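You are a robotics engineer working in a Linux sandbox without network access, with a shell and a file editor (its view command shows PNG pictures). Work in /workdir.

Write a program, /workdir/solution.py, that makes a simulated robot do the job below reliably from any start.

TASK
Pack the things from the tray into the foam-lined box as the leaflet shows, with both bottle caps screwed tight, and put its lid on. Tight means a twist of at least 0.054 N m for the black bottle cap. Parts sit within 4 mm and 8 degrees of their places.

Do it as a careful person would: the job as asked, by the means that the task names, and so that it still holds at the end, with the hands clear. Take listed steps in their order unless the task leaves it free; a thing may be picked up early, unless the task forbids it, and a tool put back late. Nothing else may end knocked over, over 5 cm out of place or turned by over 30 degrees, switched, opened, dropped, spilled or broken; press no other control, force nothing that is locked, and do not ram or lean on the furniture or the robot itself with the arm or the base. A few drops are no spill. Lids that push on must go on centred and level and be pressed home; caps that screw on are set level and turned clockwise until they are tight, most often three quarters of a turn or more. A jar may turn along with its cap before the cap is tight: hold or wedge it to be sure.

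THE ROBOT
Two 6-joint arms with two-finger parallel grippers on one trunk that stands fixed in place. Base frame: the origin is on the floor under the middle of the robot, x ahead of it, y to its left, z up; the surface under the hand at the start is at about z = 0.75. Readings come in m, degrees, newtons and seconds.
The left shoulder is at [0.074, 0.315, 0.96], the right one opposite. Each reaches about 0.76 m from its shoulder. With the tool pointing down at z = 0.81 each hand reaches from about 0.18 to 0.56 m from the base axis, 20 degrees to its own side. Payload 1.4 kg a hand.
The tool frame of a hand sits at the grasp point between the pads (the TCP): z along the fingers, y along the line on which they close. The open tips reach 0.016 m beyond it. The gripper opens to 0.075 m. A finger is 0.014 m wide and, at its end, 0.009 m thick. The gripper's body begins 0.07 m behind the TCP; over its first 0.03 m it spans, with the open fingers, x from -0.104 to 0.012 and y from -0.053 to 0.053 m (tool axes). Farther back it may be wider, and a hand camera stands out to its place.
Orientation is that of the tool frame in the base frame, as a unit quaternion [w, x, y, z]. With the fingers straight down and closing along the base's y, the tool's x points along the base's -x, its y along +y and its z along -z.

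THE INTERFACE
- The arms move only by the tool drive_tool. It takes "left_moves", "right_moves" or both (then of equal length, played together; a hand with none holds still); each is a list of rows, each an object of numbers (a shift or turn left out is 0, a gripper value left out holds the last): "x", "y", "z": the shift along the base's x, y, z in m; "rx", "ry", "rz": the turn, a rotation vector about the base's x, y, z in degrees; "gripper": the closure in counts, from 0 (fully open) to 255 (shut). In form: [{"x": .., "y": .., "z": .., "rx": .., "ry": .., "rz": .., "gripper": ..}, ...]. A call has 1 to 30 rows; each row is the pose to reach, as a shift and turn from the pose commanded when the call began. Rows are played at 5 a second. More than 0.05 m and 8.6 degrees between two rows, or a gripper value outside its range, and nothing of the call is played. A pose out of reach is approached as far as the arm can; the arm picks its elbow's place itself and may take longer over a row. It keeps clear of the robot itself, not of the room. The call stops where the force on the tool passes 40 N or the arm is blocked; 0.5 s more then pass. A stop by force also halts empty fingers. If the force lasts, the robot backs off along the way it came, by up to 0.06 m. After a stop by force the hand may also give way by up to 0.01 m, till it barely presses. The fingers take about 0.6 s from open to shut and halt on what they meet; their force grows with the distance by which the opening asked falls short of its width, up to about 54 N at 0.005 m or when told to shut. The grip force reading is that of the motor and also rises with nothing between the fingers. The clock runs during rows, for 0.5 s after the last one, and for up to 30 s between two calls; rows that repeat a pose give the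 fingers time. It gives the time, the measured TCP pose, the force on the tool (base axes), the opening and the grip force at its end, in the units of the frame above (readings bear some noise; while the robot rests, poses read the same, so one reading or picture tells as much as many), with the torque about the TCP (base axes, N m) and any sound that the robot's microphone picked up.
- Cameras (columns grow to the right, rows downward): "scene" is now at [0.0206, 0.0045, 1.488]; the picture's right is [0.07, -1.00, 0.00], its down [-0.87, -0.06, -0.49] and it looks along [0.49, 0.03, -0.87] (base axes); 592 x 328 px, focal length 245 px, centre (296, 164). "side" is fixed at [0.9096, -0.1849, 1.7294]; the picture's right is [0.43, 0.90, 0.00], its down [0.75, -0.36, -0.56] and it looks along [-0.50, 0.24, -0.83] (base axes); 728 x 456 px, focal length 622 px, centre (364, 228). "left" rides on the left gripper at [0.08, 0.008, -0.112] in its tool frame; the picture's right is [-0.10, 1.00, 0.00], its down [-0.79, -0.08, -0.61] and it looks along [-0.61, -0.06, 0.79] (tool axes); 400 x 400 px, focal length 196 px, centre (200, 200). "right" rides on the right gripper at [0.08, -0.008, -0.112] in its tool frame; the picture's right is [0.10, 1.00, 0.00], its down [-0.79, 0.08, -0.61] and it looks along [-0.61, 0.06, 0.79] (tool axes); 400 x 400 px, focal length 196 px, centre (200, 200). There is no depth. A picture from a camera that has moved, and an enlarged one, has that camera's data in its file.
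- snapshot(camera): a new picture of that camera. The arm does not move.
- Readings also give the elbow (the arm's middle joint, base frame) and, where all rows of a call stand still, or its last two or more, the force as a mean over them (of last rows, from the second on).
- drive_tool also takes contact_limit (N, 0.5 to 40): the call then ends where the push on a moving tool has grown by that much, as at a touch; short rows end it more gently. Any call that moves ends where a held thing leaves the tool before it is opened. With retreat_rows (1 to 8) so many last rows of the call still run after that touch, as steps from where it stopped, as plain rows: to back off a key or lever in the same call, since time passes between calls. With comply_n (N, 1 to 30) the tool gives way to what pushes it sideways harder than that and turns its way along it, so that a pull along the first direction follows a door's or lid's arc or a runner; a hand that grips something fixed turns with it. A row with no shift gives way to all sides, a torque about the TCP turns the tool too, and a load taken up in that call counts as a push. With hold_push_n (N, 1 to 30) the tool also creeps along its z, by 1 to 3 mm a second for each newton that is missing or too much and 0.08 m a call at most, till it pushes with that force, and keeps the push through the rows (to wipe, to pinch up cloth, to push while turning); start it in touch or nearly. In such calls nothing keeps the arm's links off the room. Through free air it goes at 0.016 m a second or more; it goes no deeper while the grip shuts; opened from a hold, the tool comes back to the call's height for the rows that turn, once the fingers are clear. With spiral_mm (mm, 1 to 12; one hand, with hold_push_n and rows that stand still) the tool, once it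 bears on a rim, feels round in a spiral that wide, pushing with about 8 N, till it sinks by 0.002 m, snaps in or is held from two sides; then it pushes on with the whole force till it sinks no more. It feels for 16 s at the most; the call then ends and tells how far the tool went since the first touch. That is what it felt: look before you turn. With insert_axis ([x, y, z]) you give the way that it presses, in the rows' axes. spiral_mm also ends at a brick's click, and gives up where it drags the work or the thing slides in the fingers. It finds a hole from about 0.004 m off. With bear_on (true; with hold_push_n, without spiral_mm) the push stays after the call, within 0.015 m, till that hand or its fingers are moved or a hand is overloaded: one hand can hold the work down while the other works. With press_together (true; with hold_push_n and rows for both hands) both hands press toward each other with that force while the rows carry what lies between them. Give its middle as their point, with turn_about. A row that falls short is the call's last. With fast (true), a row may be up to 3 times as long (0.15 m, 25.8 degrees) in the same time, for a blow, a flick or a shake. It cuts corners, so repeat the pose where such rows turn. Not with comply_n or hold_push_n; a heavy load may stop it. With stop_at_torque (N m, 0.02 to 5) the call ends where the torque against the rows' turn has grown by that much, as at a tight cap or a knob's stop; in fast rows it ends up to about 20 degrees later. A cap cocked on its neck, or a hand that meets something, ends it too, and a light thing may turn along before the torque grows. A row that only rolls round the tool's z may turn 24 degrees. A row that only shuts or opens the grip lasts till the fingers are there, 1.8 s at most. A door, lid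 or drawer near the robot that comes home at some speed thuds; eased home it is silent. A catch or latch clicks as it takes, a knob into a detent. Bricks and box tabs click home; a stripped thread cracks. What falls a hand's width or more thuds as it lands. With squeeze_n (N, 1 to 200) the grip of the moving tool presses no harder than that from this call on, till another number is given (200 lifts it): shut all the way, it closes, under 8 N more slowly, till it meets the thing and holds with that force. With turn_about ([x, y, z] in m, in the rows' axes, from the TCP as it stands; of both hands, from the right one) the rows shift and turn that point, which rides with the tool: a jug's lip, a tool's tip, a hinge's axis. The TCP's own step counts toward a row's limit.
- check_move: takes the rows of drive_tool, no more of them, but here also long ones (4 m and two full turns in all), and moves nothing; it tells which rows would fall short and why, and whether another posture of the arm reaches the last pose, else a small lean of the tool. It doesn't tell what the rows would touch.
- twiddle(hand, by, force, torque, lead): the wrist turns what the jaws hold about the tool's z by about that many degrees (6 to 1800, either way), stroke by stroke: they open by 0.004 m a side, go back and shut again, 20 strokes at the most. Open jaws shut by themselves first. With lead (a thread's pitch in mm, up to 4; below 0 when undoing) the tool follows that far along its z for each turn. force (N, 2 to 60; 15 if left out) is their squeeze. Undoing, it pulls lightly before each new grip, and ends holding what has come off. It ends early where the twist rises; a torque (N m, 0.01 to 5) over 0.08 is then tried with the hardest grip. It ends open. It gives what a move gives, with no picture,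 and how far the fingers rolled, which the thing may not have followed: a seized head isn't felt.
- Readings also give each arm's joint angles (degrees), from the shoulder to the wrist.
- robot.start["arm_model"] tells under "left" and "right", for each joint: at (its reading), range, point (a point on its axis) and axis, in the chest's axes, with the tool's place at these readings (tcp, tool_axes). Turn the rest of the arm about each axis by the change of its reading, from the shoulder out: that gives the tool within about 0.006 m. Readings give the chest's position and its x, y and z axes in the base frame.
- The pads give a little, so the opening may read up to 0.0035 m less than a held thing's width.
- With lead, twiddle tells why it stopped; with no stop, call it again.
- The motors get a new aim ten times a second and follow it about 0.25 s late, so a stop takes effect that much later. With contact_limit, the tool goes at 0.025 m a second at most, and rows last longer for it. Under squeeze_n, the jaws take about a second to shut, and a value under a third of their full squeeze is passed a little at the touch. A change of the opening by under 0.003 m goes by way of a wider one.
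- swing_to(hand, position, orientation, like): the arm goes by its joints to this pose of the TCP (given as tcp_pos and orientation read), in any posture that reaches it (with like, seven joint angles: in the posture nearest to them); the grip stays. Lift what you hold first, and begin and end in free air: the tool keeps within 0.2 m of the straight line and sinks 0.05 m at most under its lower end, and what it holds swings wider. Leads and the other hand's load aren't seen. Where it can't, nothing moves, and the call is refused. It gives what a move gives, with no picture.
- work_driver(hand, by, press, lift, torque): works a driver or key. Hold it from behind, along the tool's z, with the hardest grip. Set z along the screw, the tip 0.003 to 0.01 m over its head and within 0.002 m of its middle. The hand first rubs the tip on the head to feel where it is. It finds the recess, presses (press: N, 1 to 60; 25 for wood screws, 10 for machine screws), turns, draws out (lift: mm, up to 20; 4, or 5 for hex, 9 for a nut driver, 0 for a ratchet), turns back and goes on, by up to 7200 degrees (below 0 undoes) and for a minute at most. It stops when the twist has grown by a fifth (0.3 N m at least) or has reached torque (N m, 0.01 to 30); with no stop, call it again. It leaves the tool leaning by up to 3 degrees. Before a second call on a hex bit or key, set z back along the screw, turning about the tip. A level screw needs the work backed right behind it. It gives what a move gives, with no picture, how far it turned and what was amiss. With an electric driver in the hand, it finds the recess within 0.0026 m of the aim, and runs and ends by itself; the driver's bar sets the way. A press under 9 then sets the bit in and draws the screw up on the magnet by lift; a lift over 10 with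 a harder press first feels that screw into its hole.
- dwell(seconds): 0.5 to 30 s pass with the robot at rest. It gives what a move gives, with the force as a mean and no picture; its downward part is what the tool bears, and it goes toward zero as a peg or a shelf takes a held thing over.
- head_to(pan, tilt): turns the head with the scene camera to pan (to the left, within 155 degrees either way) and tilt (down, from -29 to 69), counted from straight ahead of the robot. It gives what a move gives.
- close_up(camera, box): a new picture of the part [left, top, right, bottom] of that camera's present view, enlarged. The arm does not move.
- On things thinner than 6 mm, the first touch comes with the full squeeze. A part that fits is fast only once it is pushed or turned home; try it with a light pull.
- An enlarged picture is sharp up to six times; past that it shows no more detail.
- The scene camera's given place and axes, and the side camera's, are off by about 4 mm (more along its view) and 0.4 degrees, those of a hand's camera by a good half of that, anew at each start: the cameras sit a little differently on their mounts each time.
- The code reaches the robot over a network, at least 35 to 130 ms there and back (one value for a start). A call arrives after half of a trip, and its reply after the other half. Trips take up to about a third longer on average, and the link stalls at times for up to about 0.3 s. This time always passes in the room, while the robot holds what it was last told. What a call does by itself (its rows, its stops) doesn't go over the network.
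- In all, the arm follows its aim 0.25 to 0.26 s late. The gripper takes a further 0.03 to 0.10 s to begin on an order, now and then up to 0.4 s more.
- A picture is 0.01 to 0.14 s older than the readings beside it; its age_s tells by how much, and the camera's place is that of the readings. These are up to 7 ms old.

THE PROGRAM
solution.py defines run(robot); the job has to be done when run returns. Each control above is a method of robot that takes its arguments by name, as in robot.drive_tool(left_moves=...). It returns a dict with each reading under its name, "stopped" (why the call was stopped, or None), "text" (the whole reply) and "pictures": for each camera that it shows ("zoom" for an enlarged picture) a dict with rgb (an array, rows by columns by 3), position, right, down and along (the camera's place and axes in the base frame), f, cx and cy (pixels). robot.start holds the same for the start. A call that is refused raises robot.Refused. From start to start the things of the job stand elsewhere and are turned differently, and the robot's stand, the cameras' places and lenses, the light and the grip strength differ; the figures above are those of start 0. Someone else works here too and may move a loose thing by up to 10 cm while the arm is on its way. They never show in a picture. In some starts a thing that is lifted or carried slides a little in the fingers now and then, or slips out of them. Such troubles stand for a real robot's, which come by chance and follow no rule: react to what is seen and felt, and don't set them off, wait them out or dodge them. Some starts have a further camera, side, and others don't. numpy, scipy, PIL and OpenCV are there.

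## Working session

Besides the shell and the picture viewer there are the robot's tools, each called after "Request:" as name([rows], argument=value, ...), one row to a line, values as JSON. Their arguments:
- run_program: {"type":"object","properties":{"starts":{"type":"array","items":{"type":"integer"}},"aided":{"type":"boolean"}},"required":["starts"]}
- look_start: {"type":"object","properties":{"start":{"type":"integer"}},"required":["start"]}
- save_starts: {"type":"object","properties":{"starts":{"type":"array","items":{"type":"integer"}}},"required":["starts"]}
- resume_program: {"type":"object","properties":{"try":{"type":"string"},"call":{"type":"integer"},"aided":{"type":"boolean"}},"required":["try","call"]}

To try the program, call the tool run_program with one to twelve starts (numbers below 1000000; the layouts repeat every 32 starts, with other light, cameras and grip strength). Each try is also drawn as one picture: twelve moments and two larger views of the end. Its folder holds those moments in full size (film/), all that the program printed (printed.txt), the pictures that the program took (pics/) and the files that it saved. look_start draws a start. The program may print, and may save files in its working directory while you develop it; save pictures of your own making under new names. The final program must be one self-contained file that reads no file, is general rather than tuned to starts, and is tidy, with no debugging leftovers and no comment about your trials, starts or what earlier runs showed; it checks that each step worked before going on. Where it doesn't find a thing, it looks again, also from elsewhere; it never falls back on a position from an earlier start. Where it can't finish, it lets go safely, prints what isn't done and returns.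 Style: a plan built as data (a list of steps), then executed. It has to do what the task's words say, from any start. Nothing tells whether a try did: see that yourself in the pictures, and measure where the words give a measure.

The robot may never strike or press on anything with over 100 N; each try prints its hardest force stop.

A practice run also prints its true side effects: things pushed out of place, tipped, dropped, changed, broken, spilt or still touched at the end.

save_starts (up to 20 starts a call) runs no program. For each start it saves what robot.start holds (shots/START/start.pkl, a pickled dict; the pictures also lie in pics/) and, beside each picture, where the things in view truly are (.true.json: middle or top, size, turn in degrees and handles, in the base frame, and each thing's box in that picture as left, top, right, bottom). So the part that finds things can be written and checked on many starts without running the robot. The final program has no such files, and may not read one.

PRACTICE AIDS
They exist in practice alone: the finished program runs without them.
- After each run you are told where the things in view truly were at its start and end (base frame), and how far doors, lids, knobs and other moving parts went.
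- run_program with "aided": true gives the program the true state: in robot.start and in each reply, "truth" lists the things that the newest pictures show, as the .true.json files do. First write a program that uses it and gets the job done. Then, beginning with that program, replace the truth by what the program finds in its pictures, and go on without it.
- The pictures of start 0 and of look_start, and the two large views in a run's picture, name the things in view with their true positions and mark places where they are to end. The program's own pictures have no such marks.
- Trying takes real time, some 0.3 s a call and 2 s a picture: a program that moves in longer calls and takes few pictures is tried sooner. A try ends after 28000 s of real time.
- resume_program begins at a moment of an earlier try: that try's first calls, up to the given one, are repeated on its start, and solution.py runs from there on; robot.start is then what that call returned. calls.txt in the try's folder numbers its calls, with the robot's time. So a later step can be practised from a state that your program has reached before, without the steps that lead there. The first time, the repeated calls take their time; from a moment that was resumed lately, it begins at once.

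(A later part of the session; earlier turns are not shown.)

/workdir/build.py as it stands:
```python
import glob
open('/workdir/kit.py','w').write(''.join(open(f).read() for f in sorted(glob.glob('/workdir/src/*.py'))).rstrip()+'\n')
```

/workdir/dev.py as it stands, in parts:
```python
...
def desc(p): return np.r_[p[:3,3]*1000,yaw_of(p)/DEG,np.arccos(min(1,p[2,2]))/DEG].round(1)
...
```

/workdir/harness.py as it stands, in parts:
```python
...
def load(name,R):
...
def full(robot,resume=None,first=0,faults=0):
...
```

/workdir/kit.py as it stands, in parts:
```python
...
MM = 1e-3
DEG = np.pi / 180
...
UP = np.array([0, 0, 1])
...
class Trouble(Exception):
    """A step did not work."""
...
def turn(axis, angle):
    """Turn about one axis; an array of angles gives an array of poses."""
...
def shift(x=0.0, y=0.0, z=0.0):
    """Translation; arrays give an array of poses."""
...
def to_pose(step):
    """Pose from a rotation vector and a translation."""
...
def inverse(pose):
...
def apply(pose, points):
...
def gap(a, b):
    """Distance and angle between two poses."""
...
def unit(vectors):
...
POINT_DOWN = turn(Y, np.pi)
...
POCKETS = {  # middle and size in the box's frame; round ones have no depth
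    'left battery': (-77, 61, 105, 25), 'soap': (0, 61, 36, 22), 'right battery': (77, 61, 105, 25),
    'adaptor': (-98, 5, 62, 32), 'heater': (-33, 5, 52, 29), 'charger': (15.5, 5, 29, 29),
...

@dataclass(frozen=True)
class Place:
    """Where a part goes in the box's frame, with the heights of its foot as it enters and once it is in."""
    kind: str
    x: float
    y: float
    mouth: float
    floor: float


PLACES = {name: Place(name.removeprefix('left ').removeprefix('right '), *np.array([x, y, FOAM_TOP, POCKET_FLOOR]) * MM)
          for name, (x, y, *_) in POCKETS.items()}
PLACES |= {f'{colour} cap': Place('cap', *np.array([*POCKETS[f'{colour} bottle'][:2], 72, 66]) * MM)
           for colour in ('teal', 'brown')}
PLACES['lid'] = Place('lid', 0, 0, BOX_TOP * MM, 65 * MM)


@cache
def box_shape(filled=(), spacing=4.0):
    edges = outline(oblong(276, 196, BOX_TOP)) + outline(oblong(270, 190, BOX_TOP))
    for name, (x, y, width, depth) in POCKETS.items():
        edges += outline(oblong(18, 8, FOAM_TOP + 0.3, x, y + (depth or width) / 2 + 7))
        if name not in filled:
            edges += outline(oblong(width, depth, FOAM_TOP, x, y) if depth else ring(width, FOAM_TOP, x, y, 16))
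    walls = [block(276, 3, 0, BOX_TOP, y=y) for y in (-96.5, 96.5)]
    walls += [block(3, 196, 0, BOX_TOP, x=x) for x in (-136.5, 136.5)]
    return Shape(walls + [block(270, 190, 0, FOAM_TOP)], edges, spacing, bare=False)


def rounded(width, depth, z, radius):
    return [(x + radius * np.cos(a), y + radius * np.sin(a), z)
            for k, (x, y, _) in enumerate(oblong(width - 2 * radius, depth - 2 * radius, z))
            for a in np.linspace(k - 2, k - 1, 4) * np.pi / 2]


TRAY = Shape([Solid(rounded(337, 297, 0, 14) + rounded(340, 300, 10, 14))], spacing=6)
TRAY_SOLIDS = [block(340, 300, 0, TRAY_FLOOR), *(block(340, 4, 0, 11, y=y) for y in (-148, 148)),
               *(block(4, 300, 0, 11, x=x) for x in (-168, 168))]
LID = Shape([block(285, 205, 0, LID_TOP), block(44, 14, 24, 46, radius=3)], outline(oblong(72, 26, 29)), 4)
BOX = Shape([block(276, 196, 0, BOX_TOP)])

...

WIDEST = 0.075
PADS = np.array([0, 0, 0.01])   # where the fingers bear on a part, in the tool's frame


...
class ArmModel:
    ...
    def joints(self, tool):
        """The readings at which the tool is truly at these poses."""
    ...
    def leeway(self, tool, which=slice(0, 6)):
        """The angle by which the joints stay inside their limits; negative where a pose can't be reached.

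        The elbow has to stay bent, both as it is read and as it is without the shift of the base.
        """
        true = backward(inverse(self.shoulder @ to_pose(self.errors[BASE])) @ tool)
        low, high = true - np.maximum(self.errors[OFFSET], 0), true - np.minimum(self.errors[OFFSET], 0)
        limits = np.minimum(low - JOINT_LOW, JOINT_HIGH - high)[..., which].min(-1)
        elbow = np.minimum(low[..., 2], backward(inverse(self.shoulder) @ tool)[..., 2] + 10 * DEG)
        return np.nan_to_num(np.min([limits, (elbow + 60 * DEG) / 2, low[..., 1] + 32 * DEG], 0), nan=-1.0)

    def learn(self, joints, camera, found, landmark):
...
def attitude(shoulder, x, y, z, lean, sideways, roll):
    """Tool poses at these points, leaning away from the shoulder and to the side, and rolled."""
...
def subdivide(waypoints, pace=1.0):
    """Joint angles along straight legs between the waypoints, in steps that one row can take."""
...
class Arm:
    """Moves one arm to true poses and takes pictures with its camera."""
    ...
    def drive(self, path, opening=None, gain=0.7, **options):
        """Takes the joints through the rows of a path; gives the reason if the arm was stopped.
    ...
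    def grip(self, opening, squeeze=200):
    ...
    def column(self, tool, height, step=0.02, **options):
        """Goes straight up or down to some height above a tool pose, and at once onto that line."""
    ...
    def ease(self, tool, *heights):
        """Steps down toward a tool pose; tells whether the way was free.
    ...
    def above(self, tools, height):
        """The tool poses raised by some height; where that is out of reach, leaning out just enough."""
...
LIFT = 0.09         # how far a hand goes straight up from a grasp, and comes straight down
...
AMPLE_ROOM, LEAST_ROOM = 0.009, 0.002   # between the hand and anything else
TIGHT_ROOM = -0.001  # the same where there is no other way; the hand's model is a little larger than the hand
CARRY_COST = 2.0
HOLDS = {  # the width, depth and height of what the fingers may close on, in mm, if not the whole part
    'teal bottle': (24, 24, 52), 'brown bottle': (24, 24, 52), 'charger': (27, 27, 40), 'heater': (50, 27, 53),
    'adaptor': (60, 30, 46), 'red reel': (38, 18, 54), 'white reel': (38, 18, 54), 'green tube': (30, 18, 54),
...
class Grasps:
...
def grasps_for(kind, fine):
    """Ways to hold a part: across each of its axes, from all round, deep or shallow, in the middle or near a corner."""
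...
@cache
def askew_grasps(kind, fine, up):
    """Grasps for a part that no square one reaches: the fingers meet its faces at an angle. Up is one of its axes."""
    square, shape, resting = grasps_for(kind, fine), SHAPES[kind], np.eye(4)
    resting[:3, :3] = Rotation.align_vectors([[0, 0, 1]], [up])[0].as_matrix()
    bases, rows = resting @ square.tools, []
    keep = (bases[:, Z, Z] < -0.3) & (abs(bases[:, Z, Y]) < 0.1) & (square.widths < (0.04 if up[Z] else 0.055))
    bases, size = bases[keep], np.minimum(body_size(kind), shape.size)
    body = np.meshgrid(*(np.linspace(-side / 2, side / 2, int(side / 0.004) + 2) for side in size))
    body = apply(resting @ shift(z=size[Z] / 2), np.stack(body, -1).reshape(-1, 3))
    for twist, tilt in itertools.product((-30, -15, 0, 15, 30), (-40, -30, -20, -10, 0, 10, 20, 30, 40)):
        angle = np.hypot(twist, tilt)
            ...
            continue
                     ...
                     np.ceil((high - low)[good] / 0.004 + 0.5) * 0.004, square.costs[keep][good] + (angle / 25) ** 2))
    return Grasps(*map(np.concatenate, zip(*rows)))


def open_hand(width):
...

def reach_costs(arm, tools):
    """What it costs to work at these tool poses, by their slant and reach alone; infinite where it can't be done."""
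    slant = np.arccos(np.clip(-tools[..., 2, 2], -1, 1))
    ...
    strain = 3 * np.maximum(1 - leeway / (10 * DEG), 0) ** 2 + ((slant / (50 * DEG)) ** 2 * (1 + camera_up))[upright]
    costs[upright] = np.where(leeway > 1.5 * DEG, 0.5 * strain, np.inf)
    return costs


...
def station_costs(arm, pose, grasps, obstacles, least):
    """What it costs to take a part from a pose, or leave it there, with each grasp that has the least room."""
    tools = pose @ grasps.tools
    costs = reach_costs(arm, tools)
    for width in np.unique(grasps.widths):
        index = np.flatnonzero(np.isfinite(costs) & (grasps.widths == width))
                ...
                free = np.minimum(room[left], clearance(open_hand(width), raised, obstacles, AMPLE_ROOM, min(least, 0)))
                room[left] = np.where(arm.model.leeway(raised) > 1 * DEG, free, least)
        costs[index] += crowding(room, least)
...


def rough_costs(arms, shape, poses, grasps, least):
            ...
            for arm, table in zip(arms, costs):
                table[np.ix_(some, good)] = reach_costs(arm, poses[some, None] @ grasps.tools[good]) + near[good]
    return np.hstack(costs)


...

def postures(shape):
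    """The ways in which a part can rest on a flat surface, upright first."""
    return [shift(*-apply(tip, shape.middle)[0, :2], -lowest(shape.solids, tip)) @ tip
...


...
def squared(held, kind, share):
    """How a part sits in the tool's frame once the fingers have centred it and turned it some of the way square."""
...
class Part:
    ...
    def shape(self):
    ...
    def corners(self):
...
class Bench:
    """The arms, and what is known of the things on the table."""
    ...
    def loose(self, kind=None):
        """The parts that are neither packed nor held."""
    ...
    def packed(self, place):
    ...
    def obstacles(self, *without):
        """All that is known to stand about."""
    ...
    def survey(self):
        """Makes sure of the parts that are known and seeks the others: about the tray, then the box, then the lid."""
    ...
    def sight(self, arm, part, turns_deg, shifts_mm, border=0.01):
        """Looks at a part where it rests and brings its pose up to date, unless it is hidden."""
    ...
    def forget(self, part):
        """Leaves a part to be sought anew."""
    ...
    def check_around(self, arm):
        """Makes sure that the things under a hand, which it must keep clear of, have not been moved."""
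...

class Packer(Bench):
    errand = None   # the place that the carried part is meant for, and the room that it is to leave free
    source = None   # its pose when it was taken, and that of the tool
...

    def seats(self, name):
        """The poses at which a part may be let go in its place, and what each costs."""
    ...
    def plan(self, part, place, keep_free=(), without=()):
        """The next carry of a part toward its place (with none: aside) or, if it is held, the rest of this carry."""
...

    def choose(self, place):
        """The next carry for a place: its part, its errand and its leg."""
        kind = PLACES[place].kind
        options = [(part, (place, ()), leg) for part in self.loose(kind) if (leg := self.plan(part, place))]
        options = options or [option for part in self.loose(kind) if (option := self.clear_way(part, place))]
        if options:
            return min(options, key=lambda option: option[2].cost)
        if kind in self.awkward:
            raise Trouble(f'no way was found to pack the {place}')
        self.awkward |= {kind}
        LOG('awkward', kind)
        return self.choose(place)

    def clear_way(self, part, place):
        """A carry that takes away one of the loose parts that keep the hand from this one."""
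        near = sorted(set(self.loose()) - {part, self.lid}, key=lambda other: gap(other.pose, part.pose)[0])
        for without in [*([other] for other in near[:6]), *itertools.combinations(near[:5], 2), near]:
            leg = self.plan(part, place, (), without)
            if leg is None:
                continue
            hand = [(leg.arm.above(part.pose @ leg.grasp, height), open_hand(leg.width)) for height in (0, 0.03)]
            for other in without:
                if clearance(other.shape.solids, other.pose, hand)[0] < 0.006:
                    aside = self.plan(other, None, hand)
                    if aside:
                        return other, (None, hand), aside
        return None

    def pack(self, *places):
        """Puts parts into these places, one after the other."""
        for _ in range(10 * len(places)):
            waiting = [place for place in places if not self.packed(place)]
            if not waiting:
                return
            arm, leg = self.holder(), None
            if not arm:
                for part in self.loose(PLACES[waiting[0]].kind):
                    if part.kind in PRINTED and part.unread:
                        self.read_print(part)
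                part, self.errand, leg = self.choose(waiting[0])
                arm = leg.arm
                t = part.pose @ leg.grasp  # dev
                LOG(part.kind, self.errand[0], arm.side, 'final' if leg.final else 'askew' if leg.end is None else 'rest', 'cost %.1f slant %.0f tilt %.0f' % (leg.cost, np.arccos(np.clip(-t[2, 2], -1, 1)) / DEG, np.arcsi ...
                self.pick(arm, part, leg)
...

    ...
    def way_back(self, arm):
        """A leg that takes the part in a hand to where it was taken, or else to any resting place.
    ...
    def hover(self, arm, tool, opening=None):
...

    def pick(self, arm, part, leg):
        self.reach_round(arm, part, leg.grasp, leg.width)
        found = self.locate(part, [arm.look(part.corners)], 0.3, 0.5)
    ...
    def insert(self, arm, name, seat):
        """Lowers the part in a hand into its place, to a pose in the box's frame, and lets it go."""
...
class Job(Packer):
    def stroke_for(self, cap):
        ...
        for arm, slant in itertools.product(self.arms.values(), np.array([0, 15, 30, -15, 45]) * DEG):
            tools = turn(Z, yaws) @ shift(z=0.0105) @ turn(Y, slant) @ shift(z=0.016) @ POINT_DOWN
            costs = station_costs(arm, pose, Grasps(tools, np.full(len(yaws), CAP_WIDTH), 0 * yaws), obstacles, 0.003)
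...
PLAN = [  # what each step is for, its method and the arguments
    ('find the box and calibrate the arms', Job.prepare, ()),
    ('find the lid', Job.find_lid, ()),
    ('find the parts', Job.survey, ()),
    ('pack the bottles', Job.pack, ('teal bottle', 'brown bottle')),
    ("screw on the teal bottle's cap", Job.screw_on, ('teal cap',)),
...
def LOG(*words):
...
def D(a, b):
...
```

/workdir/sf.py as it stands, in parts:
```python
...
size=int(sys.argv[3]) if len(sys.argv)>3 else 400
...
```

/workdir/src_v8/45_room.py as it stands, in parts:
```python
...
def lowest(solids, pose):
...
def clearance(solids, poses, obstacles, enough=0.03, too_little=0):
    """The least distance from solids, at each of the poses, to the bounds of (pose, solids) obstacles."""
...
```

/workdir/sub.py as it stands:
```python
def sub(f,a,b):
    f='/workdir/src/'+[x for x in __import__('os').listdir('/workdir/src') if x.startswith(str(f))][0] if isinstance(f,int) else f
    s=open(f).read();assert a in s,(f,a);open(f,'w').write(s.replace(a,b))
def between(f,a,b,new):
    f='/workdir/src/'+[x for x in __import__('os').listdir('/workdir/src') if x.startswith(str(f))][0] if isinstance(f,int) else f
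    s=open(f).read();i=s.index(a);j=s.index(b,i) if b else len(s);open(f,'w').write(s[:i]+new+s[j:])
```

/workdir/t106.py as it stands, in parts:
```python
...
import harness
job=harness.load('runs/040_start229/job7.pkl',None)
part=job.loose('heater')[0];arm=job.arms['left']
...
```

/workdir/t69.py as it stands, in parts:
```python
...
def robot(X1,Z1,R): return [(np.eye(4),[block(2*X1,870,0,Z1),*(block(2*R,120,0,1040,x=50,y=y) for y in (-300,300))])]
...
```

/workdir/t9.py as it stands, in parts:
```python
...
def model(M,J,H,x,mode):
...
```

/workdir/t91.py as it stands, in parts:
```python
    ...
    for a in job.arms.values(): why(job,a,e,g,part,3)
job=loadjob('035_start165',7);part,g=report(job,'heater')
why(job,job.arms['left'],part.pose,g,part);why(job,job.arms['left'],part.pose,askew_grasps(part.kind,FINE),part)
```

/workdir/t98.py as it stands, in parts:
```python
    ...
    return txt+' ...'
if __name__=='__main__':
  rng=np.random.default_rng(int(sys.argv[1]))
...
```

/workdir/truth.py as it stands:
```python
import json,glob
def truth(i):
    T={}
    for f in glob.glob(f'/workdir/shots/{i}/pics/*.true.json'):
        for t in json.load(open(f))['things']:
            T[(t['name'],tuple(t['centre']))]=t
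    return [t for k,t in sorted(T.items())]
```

```bash
cd /workdir; cp -r src src_v9; python - <<'E'
from sub import *
sub(50,"""        return np.nan_to_num(np.min([limits, (elbow + 60 * DEG) / 2, low[..., 1] + 32 * DEG], 0), nan=-1.0)
""","""        bend = np.maximum((elbow + 60 * DEG) / 2, (elbow + 66 * DEG) / 6)
        return np.nan_to_num(np.min([limits, bend, low[..., 1] + 32 * DEG], 0), nan=-1.0)
""")
sub(60,'''    """Grasps for a part that no square one reaches: the fingers meet its faces at an angle. Up is one of its axes."""
''','''    """Grasps for a part that no square one reaches, given which of its axes is up.

    The fingers meet its faces at an angle or, among the fine ones, come in flat and pinch only its upper edge.
    """
''')
sub(60,"""    return Grasps(*map(np.concatenate, zip(*rows)))
""","""    flat = (bases[:, Z, Z] > -0.6) & fine
    for rise, pitch in itertools.product((3, 6, 9), (0, 2.5)):
        rows.append((inverse(resting) @ shift(z=rise * MM) @ bases[flat] @ turn(Y, pitch * DEG),
                     square.widths[keep][flat], square.costs[keep][flat] + 1 + rise / 4))
    return Grasps(*map(np.concatenate, zip(*rows)))
""")
sub(60,'''def reach_costs(arm, tools):
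''','''def least_leeway(least):
    """The less room a hand is to keep, the nearer its joints may come to their limits."""
    return np.interp(least, (TIGHT_ROOM, LEAST_ROOM), (0.3, 1.5)) * DEG


def reach_costs(arm, tools, least=LEAST_ROOM):
''')
sub(60,"""    costs[upright] = np.where(leeway > 1.5 * DEG, 0.5 * strain, np.inf)
""","""    strain += 4 * np.maximum(1.5 - leeway / DEG, 0)
    costs[upright] = np.where(leeway > least_leeway(least), 0.5 * strain, np.inf)
""")
sub(60,"""    costs = reach_costs(arm, tools)
""","""    costs = reach_costs(arm, tools, least)
""")
sub(60,"np.where(arm.model.leeway(raised) > 1 * DEG, free, least)","np.where(arm.model.leeway(raised) > least_leeway(least) / 1.5, free, least)")
sub(60,"""                table[np.ix_(some, good)] = reach_costs(arm, poses[some, None] @ grasps.tools[good]) + near[good]
""","""                table[np.ix_(some, good)] = reach_costs(arm, poses[some, None] @ grasps.tools[good], least) + near[good]
""")
sub(60,'''def postures(shape):
''','''@dataclass
class Push:
    """Moves a part that no hand can take: the shut fingers start at a pose in its frame and go a level way."""
    arm: Arm
    start: np.ndarray
    way: np.ndarray
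    cost: float


def pushes(shape, pose):
    """For some points round a part's foot: the point, the way inward, and the poses that a push takes the part to."""
    middle, axes = apply(pose, shape.middle)[0], np.argsort(abs(pose[Z, :3]))[:2]
    gyration = (shape.size[axes] ** 2).sum() / 14
    for (along, across), sign, share in itertools.product((axes, axes[::-1]), (-1, 1), (-0.35, 0, 0.35)):
        way = sign * unit(pose[:3, along] * [1, 1, 0])
        spoke = share * shape.size[across] * np.cross(UP, way) - shape.size[along] / 2 * way
        point, step, poses = np.r_[(middle + spoke)[:2], lowest(shape.solids, pose)], way * PUSH / 6, [pose]
        for here in point + np.outer(np.arange(6), step):
            spin = turn(Z, np.cross(spoke, step)[Z] / (gyration + spoke @ spoke))
            spoke = apply(spin, spoke)[0]
            poses.append(shift(*here + step) @ spin @ shift(*-here) @ poses[-1])
        yield point, way, np.array(poses[2::2])


def pusher(arm, part, point, way, obstacles):
    """The best way for an arm to push a part at a point of its foot."""
    heights = [height for height in (0.009, 0.015, 0.021) if point[Z] + height < part.corners[:, Z].max() - 0.006]
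    options = np.array(list(itertools.product(np.arange(0.014, 0.045, 0.005), heights, range(0, 70, 5), (-90, 0, 90))))
    back, height, lean, roll = options.T
    tips = point - np.outer(back, way) + np.outer(height, UP)
    tools = attitude(arm.model.shoulder, *tips.T, lean * DEG, 0, roll * DEG) @ shift(z=-0.016)
    shut = Grasps(tools, 0 * back, 0 * back)
    costs = station_costs(arm, np.eye(4), shut, [*obstacles, part.body], LEAST_ROOM) + 40 * (back + height)
    for share in (0.3, 0.65, 1):
        costs += station_costs(arm, shift(*share * PUSH * way), shut, obstacles, LEAST_ROOM) / 3
    return Push(arm, inverse(part.pose) @ tools[costs.argmin()], (PUSH + AMPLE_ROOM) * way, costs.min())


def postures(shape):
''')
sub(60,"""CARRY_COST = 2.0
""","""CARRY_COST = 2.0
PUSH = 0.05         # how far a part is pushed
""")
between(75,"    def choose(self, place):","    def pack(self, *places):",'''    def choose(self, place):
        """The next move for a place: its part, its errand, and its leg or push."""
        kind = PLACES[place].kind
        options = [(part, (place, ()), leg) for part in self.loose(kind) if (leg := self.plan(part, place))]
        options = options or [option for part in self.loose(kind) if (option := self.clear_way(part, place))]
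        if not options and kind not in self.awkward:
            self.awkward |= {kind}
            LOG('awkward', kind)
            return self.choose(place)
        options = options or [option for part in self.loose(kind) if (option := self.bring_near(part))]
        if not options:
            raise Trouble(f'no way was found to pack the {place}')
        return min(options, key=lambda option: option[2].cost)

    def neighbours(self, part):
        return sorted(set(self.loose()) - {part, self.lid}, key=lambda other: gap(other.pose, part.pose)[0])

    def make_room(self, blockers, space):
        """A carry that takes one of some parts out of a space."""
        return next(((other, (None, space), leg) for other in blockers if (leg := self.plan(other, None, space))), None)

    def clear_way(self, part, place):
        """A carry that takes away one of the loose parts that keep the hand from this one."""
        near = self.neighbours(part)
        if self.plan(part, place, (), near) is None:
            return None
        for without in [*([other] for other in near[:6]), *itertools.combinations(near[:5], 2), near]:
            if leg := self.plan(part, place, (), without):
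                hand = [(leg.arm.above(part.pose @ leg.grasp, height), open_hand(leg.width)) for height in (0, 0.03)]
                if option := self.make_room(within(without, hand), hand):
                    return option
        return None

    def bring_near(self, part):
        """A push that takes a part to where a hand can take it, or nearer; or a carry that clears the push's way."""
        near, arms, ways = self.neighbours(part), self.arms.values(), []
        fixed = self.obstacles(part, *near)
        for point, way, poses in pushes(part.shape, part.pose) if part is not self.lid else ():
            if clearance(part.shape.solids, shift(z=3 * MM) @ poses, fixed).min() <= 0:
                continue
            push = min((pusher(arm, part, point, way, fixed) for arm in arms), key=lambda one: one.cost)
            if push.cost == np.inf:
                continue
            space = [(pose, part.shape.solids) for pose in poses]
            space += [(push.arm.above(shift(*share * push.way) @ part.pose @ push.start, height), open_hand(0))
                      for share in (0, 0.5, 1) for height in (0, 0.03)]
            taking = min(station_costs(arm, poses[-1], grasps_for(part.kind, True), fixed, TIGHT_ROOM).min()
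                         for arm in arms)
            distance = min(np.linalg.norm(apply(poses[-1], part.shape.middle) - arm.model.shoulder[:3, 3])
                           for arm in arms)
            blockers = within(near, space)
            push.cost += min(taking, 15) + 60 * distance + CARRY_COST * len(blockers)
            ways.append((push, blockers, space))
        for push, blockers, space in sorted(ways, key=lambda one: one[0].cost):
            if option := self.make_room(blockers, space) if blockers else (part, None, push):
                return option
        return None

''')
sub(75,'''class Packer(Bench):
''','''def within(parts, space):
    """Those of some parts that stand in a space or close to it."""
    return [part for part in parts if clearance(part.shape.solids, part.pose, space)[0] < 0.006]


class Packer(Bench):
''')
sub(75,"""                arm = leg.arm
                t = part.pose""","""                if isinstance(leg, Push):
                    self.push(part, leg)
                    continue
                arm = leg.arm
                t = part.pose""")
sub(75,'''    def pick(self, arm, part, leg):
''','''    def push(self, part, push):
        """Pushes a part along, and finds it anew."""
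        arm = push.arm
        LOG('push', part.kind, arm.side, round(push.cost, 1), (part.pose @ push.start)[:3, 3], (part.pose @ push.start)[:3, 2], push.way)
        self.hover(arm, part.pose @ push.start, 0)
        self.sight(arm, part, (0.3, 0.3, 3), (4, 4, 1), 0.02)
        self.check_around(arm)
        tool = part.pose @ push.start
        arm.mishaps.append(tool)
        if arm.ease(tool, 0.028, 0.012, 0):
            path = arm.model.joints(shift(*np.linspace(0, push.way, 15).T) @ tool)
            LOG(' from', D(tool, arm.tool), arm.force)
            arm.drive(subdivide([arm.joints, *path]), gain=0)
            LOG(' to', D(shift(*push.way) @ tool, arm.tool), arm.force)
        self.forget(part)
        arm.rise()
        self.survey()

    def pick(self, arm, part, leg):
''')
E
python build.py; cat src/20_shape.py src/45_room.py
```

```text
# ---------------------------------------------------------------- shapes (given in mm)

class Solid:
    """A convex body: the hull of some corners, grown by a rounding radius."""

    def __init__(self, corners, radius=0.0):
        self.corners = np.asarray(corners, float) * MM
        self.radius = radius * MM
        self.hull = ConvexHull(self.corners)
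        self.planes = np.unique(self.hull.equations.round(6), axis=0)
        self.middle = (self.corners.min(0) + self.corners.max(0)) / 2
        self.half = np.ptp(self.corners, axis=0) / 2 + self.radius
        self.reach = np.linalg.norm(self.corners - self.middle, axis=1).max() + self.radius

    def edges(self):
        """Each edge as its two ends, the normals of its two faces and the radius."""
        faces, normals = self.hull.simplices, self.hull.equations[:, :3]
        for i, neighbours in enumerate(self.hull.neighbors):
            for j in neighbours[neighbours > i]:
                if normals[i] @ normals[j] < 0.9999:
                    a, b = self.corners[np.intersect1d(faces[i], faces[j])]
                    yield a, b, normals[i], normals[j], self.radius

    def hides(self, points, eye, margin):
        """Which of the sight lines from the points to the eye pass through the body."""
        sight = eye - points
        depth = points @ self.planes[:, :3].T + self.planes[:, 3] - margin - self.radius * (1 if margin > 0 else 0.55)
        rate = sight @ self.planes[:, :3].T
        crossing = -depth / np.where(abs(rate) < 1e-12, 1e-12, rate)
        enter = np.where(rate <= -1e-12, crossing, 0).max(1)
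        leave = np.where(rate > -1e-12, crossing, 1).min(1)
        return np.maximum(enter, 0) < np.minimum(leave, 1)


def block(width, depth, bottom, top, x=0.0, y=0.0, radius=0.0):
    return Solid([(x + i * (width / 2 - radius), y + j * (depth / 2 - radius), z)
                  for i in (-1, 1) for j in (-1, 1) for z in (bottom + radius, top - radius)], radius)


def oblong(width, depth, z, x=0.0, y=0.0):
    return [(x + i * width / 2, y + j * depth / 2, z) for i, j in ((-1, -1), (1, -1), (1, 1), (-1, 1))]


def ring(diameter, z, x=0.0, y=0.0, sides=24):
    return [(x + diameter / 2 * np.cos(a), y + diameter / 2 * np.sin(a), z)
            for a in (np.arange(sides) + 0.5) * 2 * np.pi / sides]


def drum(diameter, bottom, top, radius=0.0):
    return Solid(ring(diameter - 2 * radius, bottom + radius) + ring(diameter - 2 * radius, top - radius), radius)


def outline(corners):
    """The edges of a closed line drawn on a flat face, anticlockwise as seen from outside."""
    corners = np.asarray(corners, float) * MM
    normal = unit(np.cross(corners[1] - corners[0], corners[2] - corners[1]))
    return [(a, b, normal, normal, 0.0) for a, b in zip(corners, np.roll(corners, -1, 0))]


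def labels(width, bottom, top, depth, yaw=0.0):
    """The outlines of a label on the front face and of one on the back face; with a yaw, on other faces."""
    corners = [(x, -depth / 2, z) for x, z, _ in oblong(width, top - bottom, 0, y=(top + bottom) / 2)]
    return [edge for side in (0, np.pi) for edge in outline(apply(turn(Z, yaw + side), corners))]


class Shape:
    """The solids of a thing, with points along its marks and, if bare, along the solids' own edges."""

    def __init__(self, solids, marks=(), spacing=2.0, bare=True):
        self.solids = solids
        rows = []
        for a, b, first, second, radius in [*marks, *(edge for solid in solids if bare for edge in solid.edges())]:
            length = np.linalg.norm(b - a)
            count = max(1, int(length / (spacing * MM)))
            for part in (np.arange(count) + 0.5) / count:
                rows.append(np.r_[a + part * (b - a), (b - a) / length, first, second, radius])
        rows = np.array(rows)
        self.points, self.along, self.first, self.second, self.radius = np.split(rows, [3, 6, 9, 12], 1)
        self.low = np.min([solid.corners.min(0) - solid.radius for solid in solids], 0)
        self.high = np.max([solid.corners.max(0) + solid.radius for solid in solids], 0)
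        self.middle = (self.low + self.high) / 2
        self.size = self.high - self.low
        self.corners = np.array(list(itertools.product(*zip(self.low, self.high))))

    def contour(self, eye):
        """The edge points that face an eye (in the shape's frame), and which of them are on the outline."""
        sight = unit(eye - self.points)
        first, second = (self.first * sight).sum(1), (self.second * sight).sum(1)
        rim = (first > 0) != (second > 0)
        bend = (self.first * self.second).sum(1)
        crease = (np.minimum(first, second) > 0.12) & ((bend < 0.7) | (bend > 0.9999))
        outward = self.first + self.second
        across = unit(np.cross(self.along, sight))
        across *= np.sign((across * outward).sum(1))[:, None]
        points = self.points + self.radius * np.where(rim[:, None], across, unit(outward))
        return points, np.flatnonzero(rim | crease), rim


# ---------------------------------------------------------------- keeping clear of things

@cache
def directions(solid):
    """The distinct directions of a solid's faces and of its edges."""
    def distinct(vectors):
        same = abs(vectors @ vectors.T) > 0.999
        return vectors[~np.tril(same, -1).any(1)]
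    return distinct(solid.planes[:, :3]), distinct(unit([b - a for a, b, *_ in solid.edges()]))


def separation(solid, poses, half):
    """The widest gap along any axis between a solid, at each pose, and a block about the origin."""
    faces, edges = (vectors @ np.swapaxes(poses[:, :3, :3], 1, 2) for vectors in directions(solid))
    crossed = np.cross(edges[:, :, None], np.eye(3)).reshape(len(poses), -1, 3)
    axes = unit(np.concatenate([np.broadcast_to(np.eye(3), (len(poses), 3, 3)), faces, crossed + [0, 0, 1e-9]], 1))
    extent = axes @ np.swapaxes(apply(poses, solid.corners), 1, 2)
    return (np.maximum(extent.min(2), -extent.max(2)) - abs(axes) @ half).max(1) - solid.radius


def lowest(solids, pose):
    return min((solid.corners @ pose[Z, :3]).min() - solid.radius for solid in solids) + pose[Z, 3]


def clearance(solids, poses, obstacles, enough=0.03, too_little=0):
    """The least distance from solids, at each of the poses, to the bounds of (pose, solids) obstacles."""
    poses = np.asarray(poses).reshape(-1, 4, 4)
    least = np.full(len(poses), enough)
    blocks = [(pose @ shift(*solid.middle), solid.half) for pose, group in obstacles for solid in group]
    if not blocks or not len(poses):
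        return least
    into, halves = inverse(np.array([pose for pose, _ in blocks])), np.array([half for _, half in blocks])
    for solid in solids:
        middles = apply(into, apply(poses, solid.middle)[:, 0])
        bounds = np.linalg.norm(np.maximum(abs(middles) - halves[:, None], 0), axis=2) - solid.reach
        for i in np.argsort(bounds.min(1)):
            near = (bounds[i] < least) & (least > too_little)
            if near.any():
                least[near] = np.minimum(least[near], separation(solid, into[i] @ poses[near], halves[i]))
    return least
```

```bash
cd /workdir; python - <<'E'
from sub import *
sub(75,"""            distance = min(np.linalg.norm(apply(poses[-1], part.shape.middle) - arm.model.shoulder[:3, 3])
                           for arm in arms)
            blockers = within(near, space)
            push.cost += min(taking, 15) + 60 * distance + CARRY_COST * len(blockers)
            ways.append((push, blockers, space))
""","""            before, after = (np.linalg.norm(apply(pose, part.shape.middle) - push.arm.model.shoulder[:3, 3])
                             for pose in (part.pose, poses[-1]))
            if taking < np.inf or after < before - 0.01:
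                blockers = within(near, space)
                push.cost += min(taking, 15) + 60 * (after - before) + CARRY_COST * len(blockers)
                ways.append((push, blockers, space))
""")
E
python build.py; cat > t108.py <<'E'
from dev import *
import harness
def put(job,part,place):
    part.place=place;part.pose=job.seats(place)[0][0]
def chain(job,place,n=14):
    for _ in range(n):
        if job.packed(place): return True
        t0=time.process_time()
        try: part,err,leg=job.choose(place)
        except Trouble as e: print('  ',e,'%.0fs'%(time.process_time()-t0));return False
        if isinstance(leg,Push):
            t=part.pose@leg.start
            end=min(pushes(part.shape,part.pose),key=lambda p:np.linalg.norm(np.cross(t[:3,3]+.016*t[:3,2]-p[0],p[1])[2])-p[1]@leg.way)[2][-1]
            print('  push',part.kind,leg.arm.side,'cost %.1f'%leg.cost,t[:3,3],'slant %.0f tilt %.0f'%(np.arccos(-t[2,2])/DEG,np.arcsin(t[2,1])/DEG),leg.way,'->',apply(end,part.shape.middle)[0],'turn %.0f'%(gap(end,part.pose)[1]/DEG),'%.0fs'%(time.process_time()-t0),flush=True)
            part.pose=end
            if abs(part.pose[2,:3]).max()<.999:
                a=abs(part.pose[2,:3]).argmax();u=part.pose[:3,a]*np.sign(part.pose[2,a]);m=apply(part.pose,part.shape.middle)[0]
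                part.pose=shift(*m)@to_pose(np.r_[np.cross(u,UP),0,0,0])@shift(*-m)@part.pose;part.pose[2,3]+=.754-lowest(part.shape.solids,part.pose)
            continue
        t=part.pose@leg.grasp;arm=leg.arm;tag=''
        if leg.end is None:
            arm.part=part;arm.held=squared(inverse(leg.grasp),part.kind,1);arm.opening=leg.width;job.source=(part.pose,t)
            l2=job.plan(part,*err);tag='~'
            if l2 is None: l2=job.way_back(arm);tag+='?'
            arm.part=None
        else: l2=leg
        tip=apply(inverse(part.pose)@t,(0,0,.016))[0]/MM
        print('  ',part.kind,err[0],arm.side,tag,'cost %.1f slant %.1f tilt %.0f elbow %.0f'%(leg.cost,np.arccos(np.clip(-t[2,2],-1,1))/DEG,np.arcsin(t[2,1])/DEG,arm.model.joints(t)[2]/DEG),'tip',tip.round(1),'final' if l2.final else desc(l2.end),'%.0fs'%(time.process_time()-t0),flush=True)
        part.pose=l2.end
        if l2.final: put(job,part,err[0])
if __name__=='__main__':
  if '229' in sys.argv:
    for run in ('040_start229','035_start165'):
        job=harness.load(f'runs/{run}/job7.pkl',None)
        for k in ('charger','adaptor'): put(job,job.loose(k)[0],k)
        print(run,desc(job.loose('heater')[0].pose));chain(job,'heater')
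  if '222' in sys.argv:
    job=harness.load('runs/040_start222/job6.pkl',None)
    put(job,job.loose('soap')[0],'soap');a,b=sorted(job.loose('battery'),key=lambda p:p.pose[0,3]);put(job,b,'left battery')
    a.pose=shift(.66,.34,.764)@turn(Y,-6*DEG)@turn(Z,91*DEG)@turn(X,np.pi/2);print(apply(a.pose,a.shape.middle),a.pose[:3,2],desc(job.tray))
    chain(job,'right battery')
E
python t108.py 229 > o1.txt 2>&1 & python t108.py 222 > o2.txt 2>&1; wait; cat o1.txt o2.txt
```

```text
040_start229 [793.5 109.2 750.4 161.1   0. ]
   heater heater left ~ cost 12.5 slant 67.5 tilt -0 elbow -55 tip [14.4 -0.  52.3] [459.7  61.1 754.  163.9   0. ] 21s
   heater heater right  cost 2.8 slant 25.0 tilt 0 elbow -36 tip [-1.3  0.  36.3] final 5s
035_start165 [797.8 101.3 750.4 161.6   0. ]
   heater heater left ~ cost 12.4 slant 67.5 tilt 0 elbow -54 tip [14.4  0.  52.3] [464.6  52.  754.  163.7   0. ] 16s
   heater heater right  cost 2.8 slant 25.0 tilt 0 elbow -36 tip [-1.3 -0.  36.3] final 5s
[[0.693 0.341 0.767]] [0.994 0.017 0.105] [548.  262.5 750.    0.1   0. ]
   adaptor None left  cost 4.6 slant 30.0 tilt -0 elbow -26 tip [-0.  -5.  21.3] [533.4 337.5 754.   75.1   0. ] 10s
   heater None left  cost 4.7 slant 30.0 tilt 0 elbow -26 tip [-0.  -5.  28.3] [548.1 150.  754.    0.1   0. ] 7s
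  push battery left cost 17.1 [0.705 0.41  0.786] slant 40 tilt -40 [ 0.001 -0.059  0.   ] -> [0.677 0.301 0.767] turn 20 6s
   adaptor None left  cost 5.1 slant 30.0 tilt 0 elbow -17 tip [ 5.   0.  21.3] [577.  212.6 754.   45.1   0. ] 7s
  push battery left cost 19.0 [0.744 0.312 0.778] slant 55 tilt -0 [-0.056  0.019 -0.   ] -> [0.651 0.297 0.766] turn 35 6s
  push battery left cost 1.9 [0.694 0.349 0.78 ] slant 45 tilt -0 [-0.057 -0.016 -0.   ] -> [0.632 0.279 0.766] turn 35 9s
   adaptor None left  cost 5.1 slant 30.0 tilt 0 elbow -28 tip [ 3.  -0.  24.8] [576.8 350.1 754.   45.1   0. ] 48s
   adaptor None left  cost 6.7 slant 60.0 tilt 0 elbow 3 tip [-0.  -2.6 30.5] [ 427.9 -301.   778.    43.9    0. ] 36s
   battery right battery left  cost 26.1 slant 35.0 tilt 0 elbow -34 tip [-1.7  1.  33. ] [539.1 314.2 765.5 135.1  90. ] 33s
   battery right battery left  cost 19.8 slant 10.0 tilt 0 elbow -47 tip [-0.5 -3.  33. ] [590.9 354.1 765.5 -59.9  90. ] 55s
   battery right battery left  cost 14.5 slant 45.0 tilt -0 elbow -16 tip [ 2.1  1.4 33. ] [606.3 296.1 805.5  30.1  90. ] 38s
   battery right battery left  cost 10.0 slant 30.0 tilt 0 elbow -36 tip [ 5.2  0.  19. ] [403.  245.3 805.5 -89.9  90. ] 14s
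   battery right battery right  cost 7.4 slant 50.0 tilt 0 elbow -17 tip [ 3.9  0.  45.4] [ 527.2 -409.1  778.   -91.1    0. ] 13s
   battery right battery right  cost 3.3 slant 0.0 tilt 0 elbow -29 tip [-0.  0. 49.] final 3s
```

```bash
cd /workdir; python - <<'E'
from sub import *
between(60,"    flat = (bases[:, Z, Z] > -0.6) & fine","    return Grasps(*map(np.concatenate, zip(*rows)))",'''    for yaw in np.arange(4 * fine) * np.pi / 2:
        frame = shift(z=size[Z] / 2) @ inverse(resting) @ turn(Z, yaw)
        rows += edge_grasps(frame, size @ abs(frame[:3, :3]))
''')
sub(60,'''@cache
def askew_grasps(''','''def edge_grasps(frame, size):
    """Tools, widths and costs of flat grasps along a frame's x, in which only the tips get round a block's edge."""
    slant, depth, below = np.array(list(itertools.product(np.arange(55, 72, 1.5), (10, 12, 14, 17), (3, 6, 9, 12)))).T
    tips = frame @ shift(depth * MM - size[X] / 2, 0, size[Z] / 2 - below * MM)
    tools = tips @ turn(Y, -slant * DEG) @ POINT_DOWN @ shift(z=-TIP)
    return [(tools, np.full(len(tools), size[Y]), 500 / (depth - 5) / (below + 3))] * int(size[Y] < 0.04)


@cache
def askew_grasps(''')
sub(60,"@ shift(z=-0.016)\n    shut","@ shift(z=-TIP)\n    shut")
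sub(30,"""WIDEST = 0.075
""","""WIDEST = 0.075
TIP = 0.016                     # how far the fingers reach beyond the tool's point
""")
sub(80,"shift(z=0.016) @ POINT_DOWN","shift(z=TIP) @ POINT_DOWN")
sub(75,"""        fixed = self.obstacles(part, *near)
""","""        fixed, lift = self.obstacles(part, *near), 3 * MM + 0.1 * np.arccos(min(abs(part.pose[Z, :3]).max(), 1))
""")
sub(75,"shift(z=3 * MM) @ poses, fixed","shift(z=lift) @ poses, fixed")
E
python build.py; python t108.py 229 > o1.txt 2>&1 & python t108.py 222 > o2.txt 2>&1; wait; cat o1.txt o2.txt; python sf.py 040_start220 485-497 400
```

```text
040_start229 [793.5 109.2 750.4 161.1   0. ]
   heater heater left ~ cost 19.1 slant 67.0 tilt -0 elbow -62 tip [11.  0. 50.] [459.7  61.1 754.  163.9   0. ] 21s
   heater heater right  cost 2.8 slant 25.0 tilt 0 elbow -36 tip [-1.3  0.  36.3] final 4s
035_start165 [797.8 101.3 750.4 161.6   0. ]
   heater heater left ~ cost 18.6 slant 67.0 tilt 0 elbow -60 tip [11.  0. 50.] [464.6  52.  754.  163.7   0. ] 15s
   heater heater right  cost 2.8 slant 25.0 tilt 0 elbow -36 tip [-1.3 -0.  36.3] final 5s
[[0.693 0.341 0.767]] [0.994 0.017 0.105] [548.  262.5 750.    0.1   0. ]
   adaptor None left  cost 4.7 slant 30.0 tilt -0 elbow -26 tip [-0.  -5.  21.3] [548.1 162.5 754.    0.1   0. ] 14s
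   heater None left  cost 5.3 slant 30.0 tilt 0 elbow -26 tip [-0.  -5.  28.3] [620.6 200.2 754.   90.1   0. ] 10s
  push battery left cost 4.5 [0.747 0.306 0.783] slant 55 tilt 0 [-0.059 -0.001 -0.   ] -> [0.669 0.353 0.767] turn 35 8s
   battery right battery left  cost 19.6 slant 55.0 tilt -0 elbow -42 tip [ 5.6  1.  33. ] [606.4 258.6 805.5  30.1  90. ] 34s
   battery right battery left  cost 10.0 slant 30.0 tilt 0 elbow -38 tip [ 5.2  0.  19. ] [403.  245.3 805.5 -89.9  90. ] 19s
   battery right battery right  cost 7.3 slant 50.0 tilt 0 elbow -17 tip [ 3.9  0.  45.4] [ 394.6 -406.5  778.   -91.1    0. ] 13s
   battery right battery right  cost 3.3 slant 0.0 tilt 0 elbow 17 tip [ 0.  0. 49.] final 2s
```

View /workdir/v/a.png

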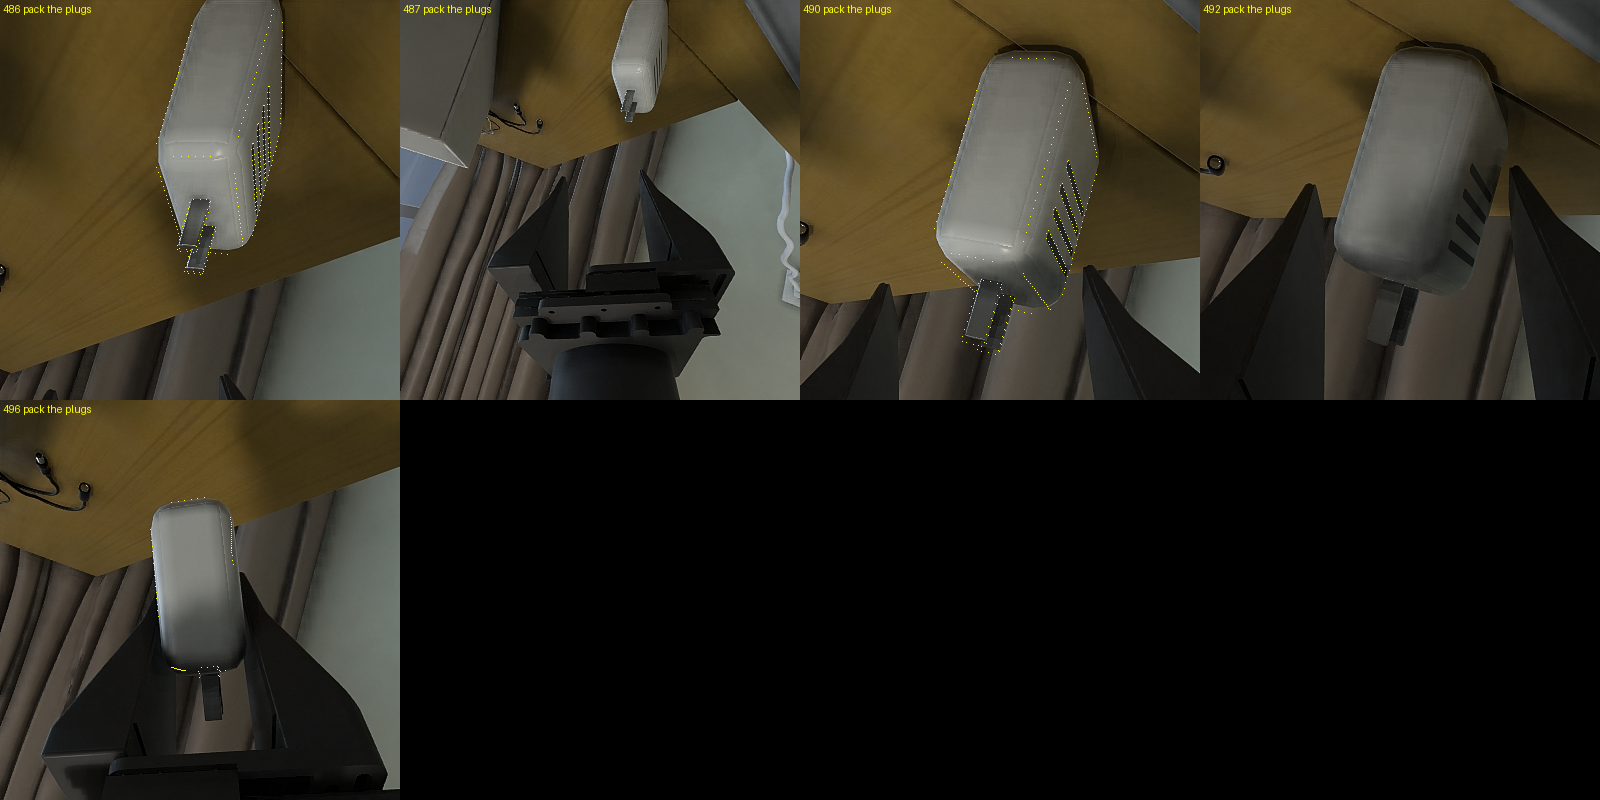

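```bash
cd /workdir; python t13.py 5 30 2 37 69 > o1.txt 2>&1 & python t13.py 20 16 11 101 133 > o2.txt 2>&1; wait; cat o1.txt o2.txt
```

```text
5 64s 29  tebo:L15 tebo:R0. brbo:L0 brbo:R15. soap:L30 soap:R30. batt:L48~ batt:R30/ batt:L61~ batt:R30/ char:L15 char:R15. adap:L30 adap:R30. heat:L65 heat:R20. rere:L0 rere:R15. whre:L31~ whre:R15. grtu:L30 grtu:R0. whtu:L30. thre:L30 thre:R0. plas:L15. cobu:L0 cobu:R15. lid:R0. {'heater'}
30 47s 23  tebo:L30/ brbo:L15. soap:L30. batt:L36~ batt:L15/ batt:L64~ batt:L45/ char:L30. adap:L30 adap:L0. heat:L30 heat:L15. rere:L45. whre:L61~ whre:R15. grtu:L15. whtu:L15. thre:L0 thre:R30 thre:R0. plas:L15. cobu:L30. lid:R15. 
2 63s 27  tebo:R30. brbo:L30/ soap:L0 soap:R30. batt:L36~ batt:L30/ batt:L33~ batt:R30/ char:L0 char:R30. adap:L30 adap:L15. heat:L61~ heat:R30. rere:L0 rere:R30. whre:L30 whre:L0 whre:R30. grtu:L45/ whtu:L15. thre:L15 thre:R15 thre:R0. plas:L15. cobu:L45. lid:R0. 
37 62s 28  tebo:L15 tebo:R0. brbo:L0 brbo:R15. soap:L30 soap:R30. batt:L48~ batt:R30/ batt:L62~ batt:R30/ char:R30. adap:L30 adap:R30. heat:L67~ heat:R15. rere:L0 rere:R15. whre:R36~ whre:R15. grtu:L30 grtu:R0. whtu:L30. thre:L30 thre:R0. plas:R30. cobu:L0 cobu:R15. lid:R0. {'heater'}
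69 58s 29  tebo:L15 tebo:R0. brbo:L0 brbo:R15. soap:L30 soap:R30. batt:L36~ batt:R30/ batt:L61~ batt:R30/ char:L15 char:R15. adap:L30 adap:R30. heat:L65 heat:R20. rere:L0 rere:R15. whre:L31~ whre:R15. grtu:L30 grtu:R0. whtu:L30. thre:L30 thre:R0. plas:L15. cobu:L0 cobu:R15. lid:R0. {'heater'}
20 34s 22  tebo:L0. brbo:L15. soap:L30. batt:L48~ batt:L0/ batt:L48~ batt:L45/ char:L15. adap:L30 adap:L0. heat:L60 heat:L15. rere:L30. whre:L61~ whre:L30. grtu:L15. whtu:L15. thre:L45 thre:R0. plas:L15. cobu:L30. lid:R15. 
16 31s 20  tebo:L15. brbo:L15. soap:L30. batt:L20~/ batt:L31~ batt:L15/ char:L0. adap:L45 adap:L0. heat:L15. rere:L15. whre:L60~ whre:L15. grtu:L15. whtu:L0. thre:L60 thre:R0. plas:L15. cobu:L0. lid:R15. 
11 47s 26  tebo:R30. brbo:R0. soap:L0 soap:R0. batt:L18~ batt:R30/ batt:L36~/ char:L30 char:R0. adap:L15 adap:R30. heat:L48~ heat:R30. rere:L15 rere:R15. whre:L30 whre:R30. grtu:L0 grtu:R0. whtu:R30. thre:L0 thre:R0. plas:R15. cobu:L15 cobu:R0. lid:R0. 
101 63s 29  tebo:L15 tebo:R0. brbo:L0 brbo:R15. soap:L30 soap:R30. batt:L36~ batt:R30/ batt:L61~ batt:R30/ char:L15 char:R15. adap:L30 adap:R30. heat:L65 heat:R20. rere:L0 rere:R15. whre:L31~ whre:R15. grtu:L30 grtu:R0. whtu:L30. thre:L30 thre:R0. plas:L15. cobu:L0 cobu:R15. lid:R0. {'heater'}
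133 61s 29  tebo:L15 tebo:R0. brbo:L0 brbo:R15. soap:L30 soap:R30. batt:L48~ batt:R30/ batt:L62~ batt:R30/ char:L15 char:R15. adap:L30 adap:R30. heat:L67~ heat:R15. rere:L15 rere:R0. whre:R36~ whre:R15. grtu:L30 grtu:R0. whtu:L30. thre:L30 thre:R0. plas:R30. cobu:L0 cobu:R15. lid:R0. {'heater'}
```

```bash
cd /workdir; cat >> harness.py <<'E'
def far_test(robot):
    """Short test: the far heater if there is one, else the far battery, which is dropped once."""
    rise,pick,loose=kit.Arm.rise,kit.Packer.pick,kit.Bench.loose;state=dict(skip=None,todo=1)
    rng=np.random.default_rng(int(abs(robot.start['left_tcp_pos'][0])*1e6))
    def picking(job,arm,part,leg):
        arm.drop=part.kind=='battery' and state['todo']
        return pick(job,arm,part,leg)
    def rising(arm):
        if arm.part and getattr(arm,'drop',False):
            arm.drop=False;state['todo']-=1;h=rng.uniform(.025,.06);kit.LOG('DROP',arm.part.kind,round(h,3))
            tool=arm.tool;arm.column(tool,h,0.01);arm.grip(arm.opening+.03);arm.column(tool,LIFT);arm.grip(0,30);return
        return rise(arm)
    kit.Arm.rise=rising;kit.Packer.pick=picking
    kit.Bench.loose=lambda job,kind=None:[p for p in loose(job,kind) if not (kind=='battery' and p is state['skip'])]
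    def test(job):
        if 'place' not in state:
            far=np.linalg.norm(job.loose('heater')[0].pose[:2,3]-[.06,.3])>.74
            state['place']='heater' if far else 'left battery'
            state['skip']=min(job.loose('battery'),key=lambda p:abs(p.pose[0,3]-.67)*-1)
        job.pack(state['place'])
    kit.PLAN=kit.PLAN[:3]+[('test',test,())]
    kit.TRIES=4
    full(robot)
E
cat > solution.py <<'E'
import sys; sys.path.insert(0,'/workdir')
from harness import *
def run(robot): far_test(robot)
E
python - <<'E'
from truth import truth
for i in (30,2,13,20,4,24,19,29,3):
    print(i,[(t['centre'],t['yaw']) for t in truth(i) if 'battery' in t['name']])
E
```

```text
30 [([0.673, 0.335, 0.787], -90.0), ([0.759, 0.284, 0.783], 123.0)]
2 [([0.658, 0.123, 0.787], -108.0), ([0.673, 0.285, 0.787], -90.0)]
13 [([0.577, 0.328, 0.787], -92.0), ([0.663, 0.155, 0.783], -88.0)]
20 [([0.673, 0.245, 0.787], -90.0), ([0.673, 0.385, 0.787], -90.0)]
4 [([0.623, 0.285, 0.787], -90.0), ([0.704, 0.18, 0.783], -76.0)]
24 [([0.623, 0.435, 0.787], -90.0), ([0.707, 0.288, 0.783], -97.0)]
19 [([0.569, 0.153, 0.787], 152.0), ([0.695, 0.329, 0.783], -85.0)]
29 [([0.623, 0.335, 0.787], -90.0), ([0.692, 0.148, 0.783], 96.0)]
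3 [([0.623, 0.235, 0.787], -90.0), ([0.695, 0.138, 0.783], -79.0)]
```

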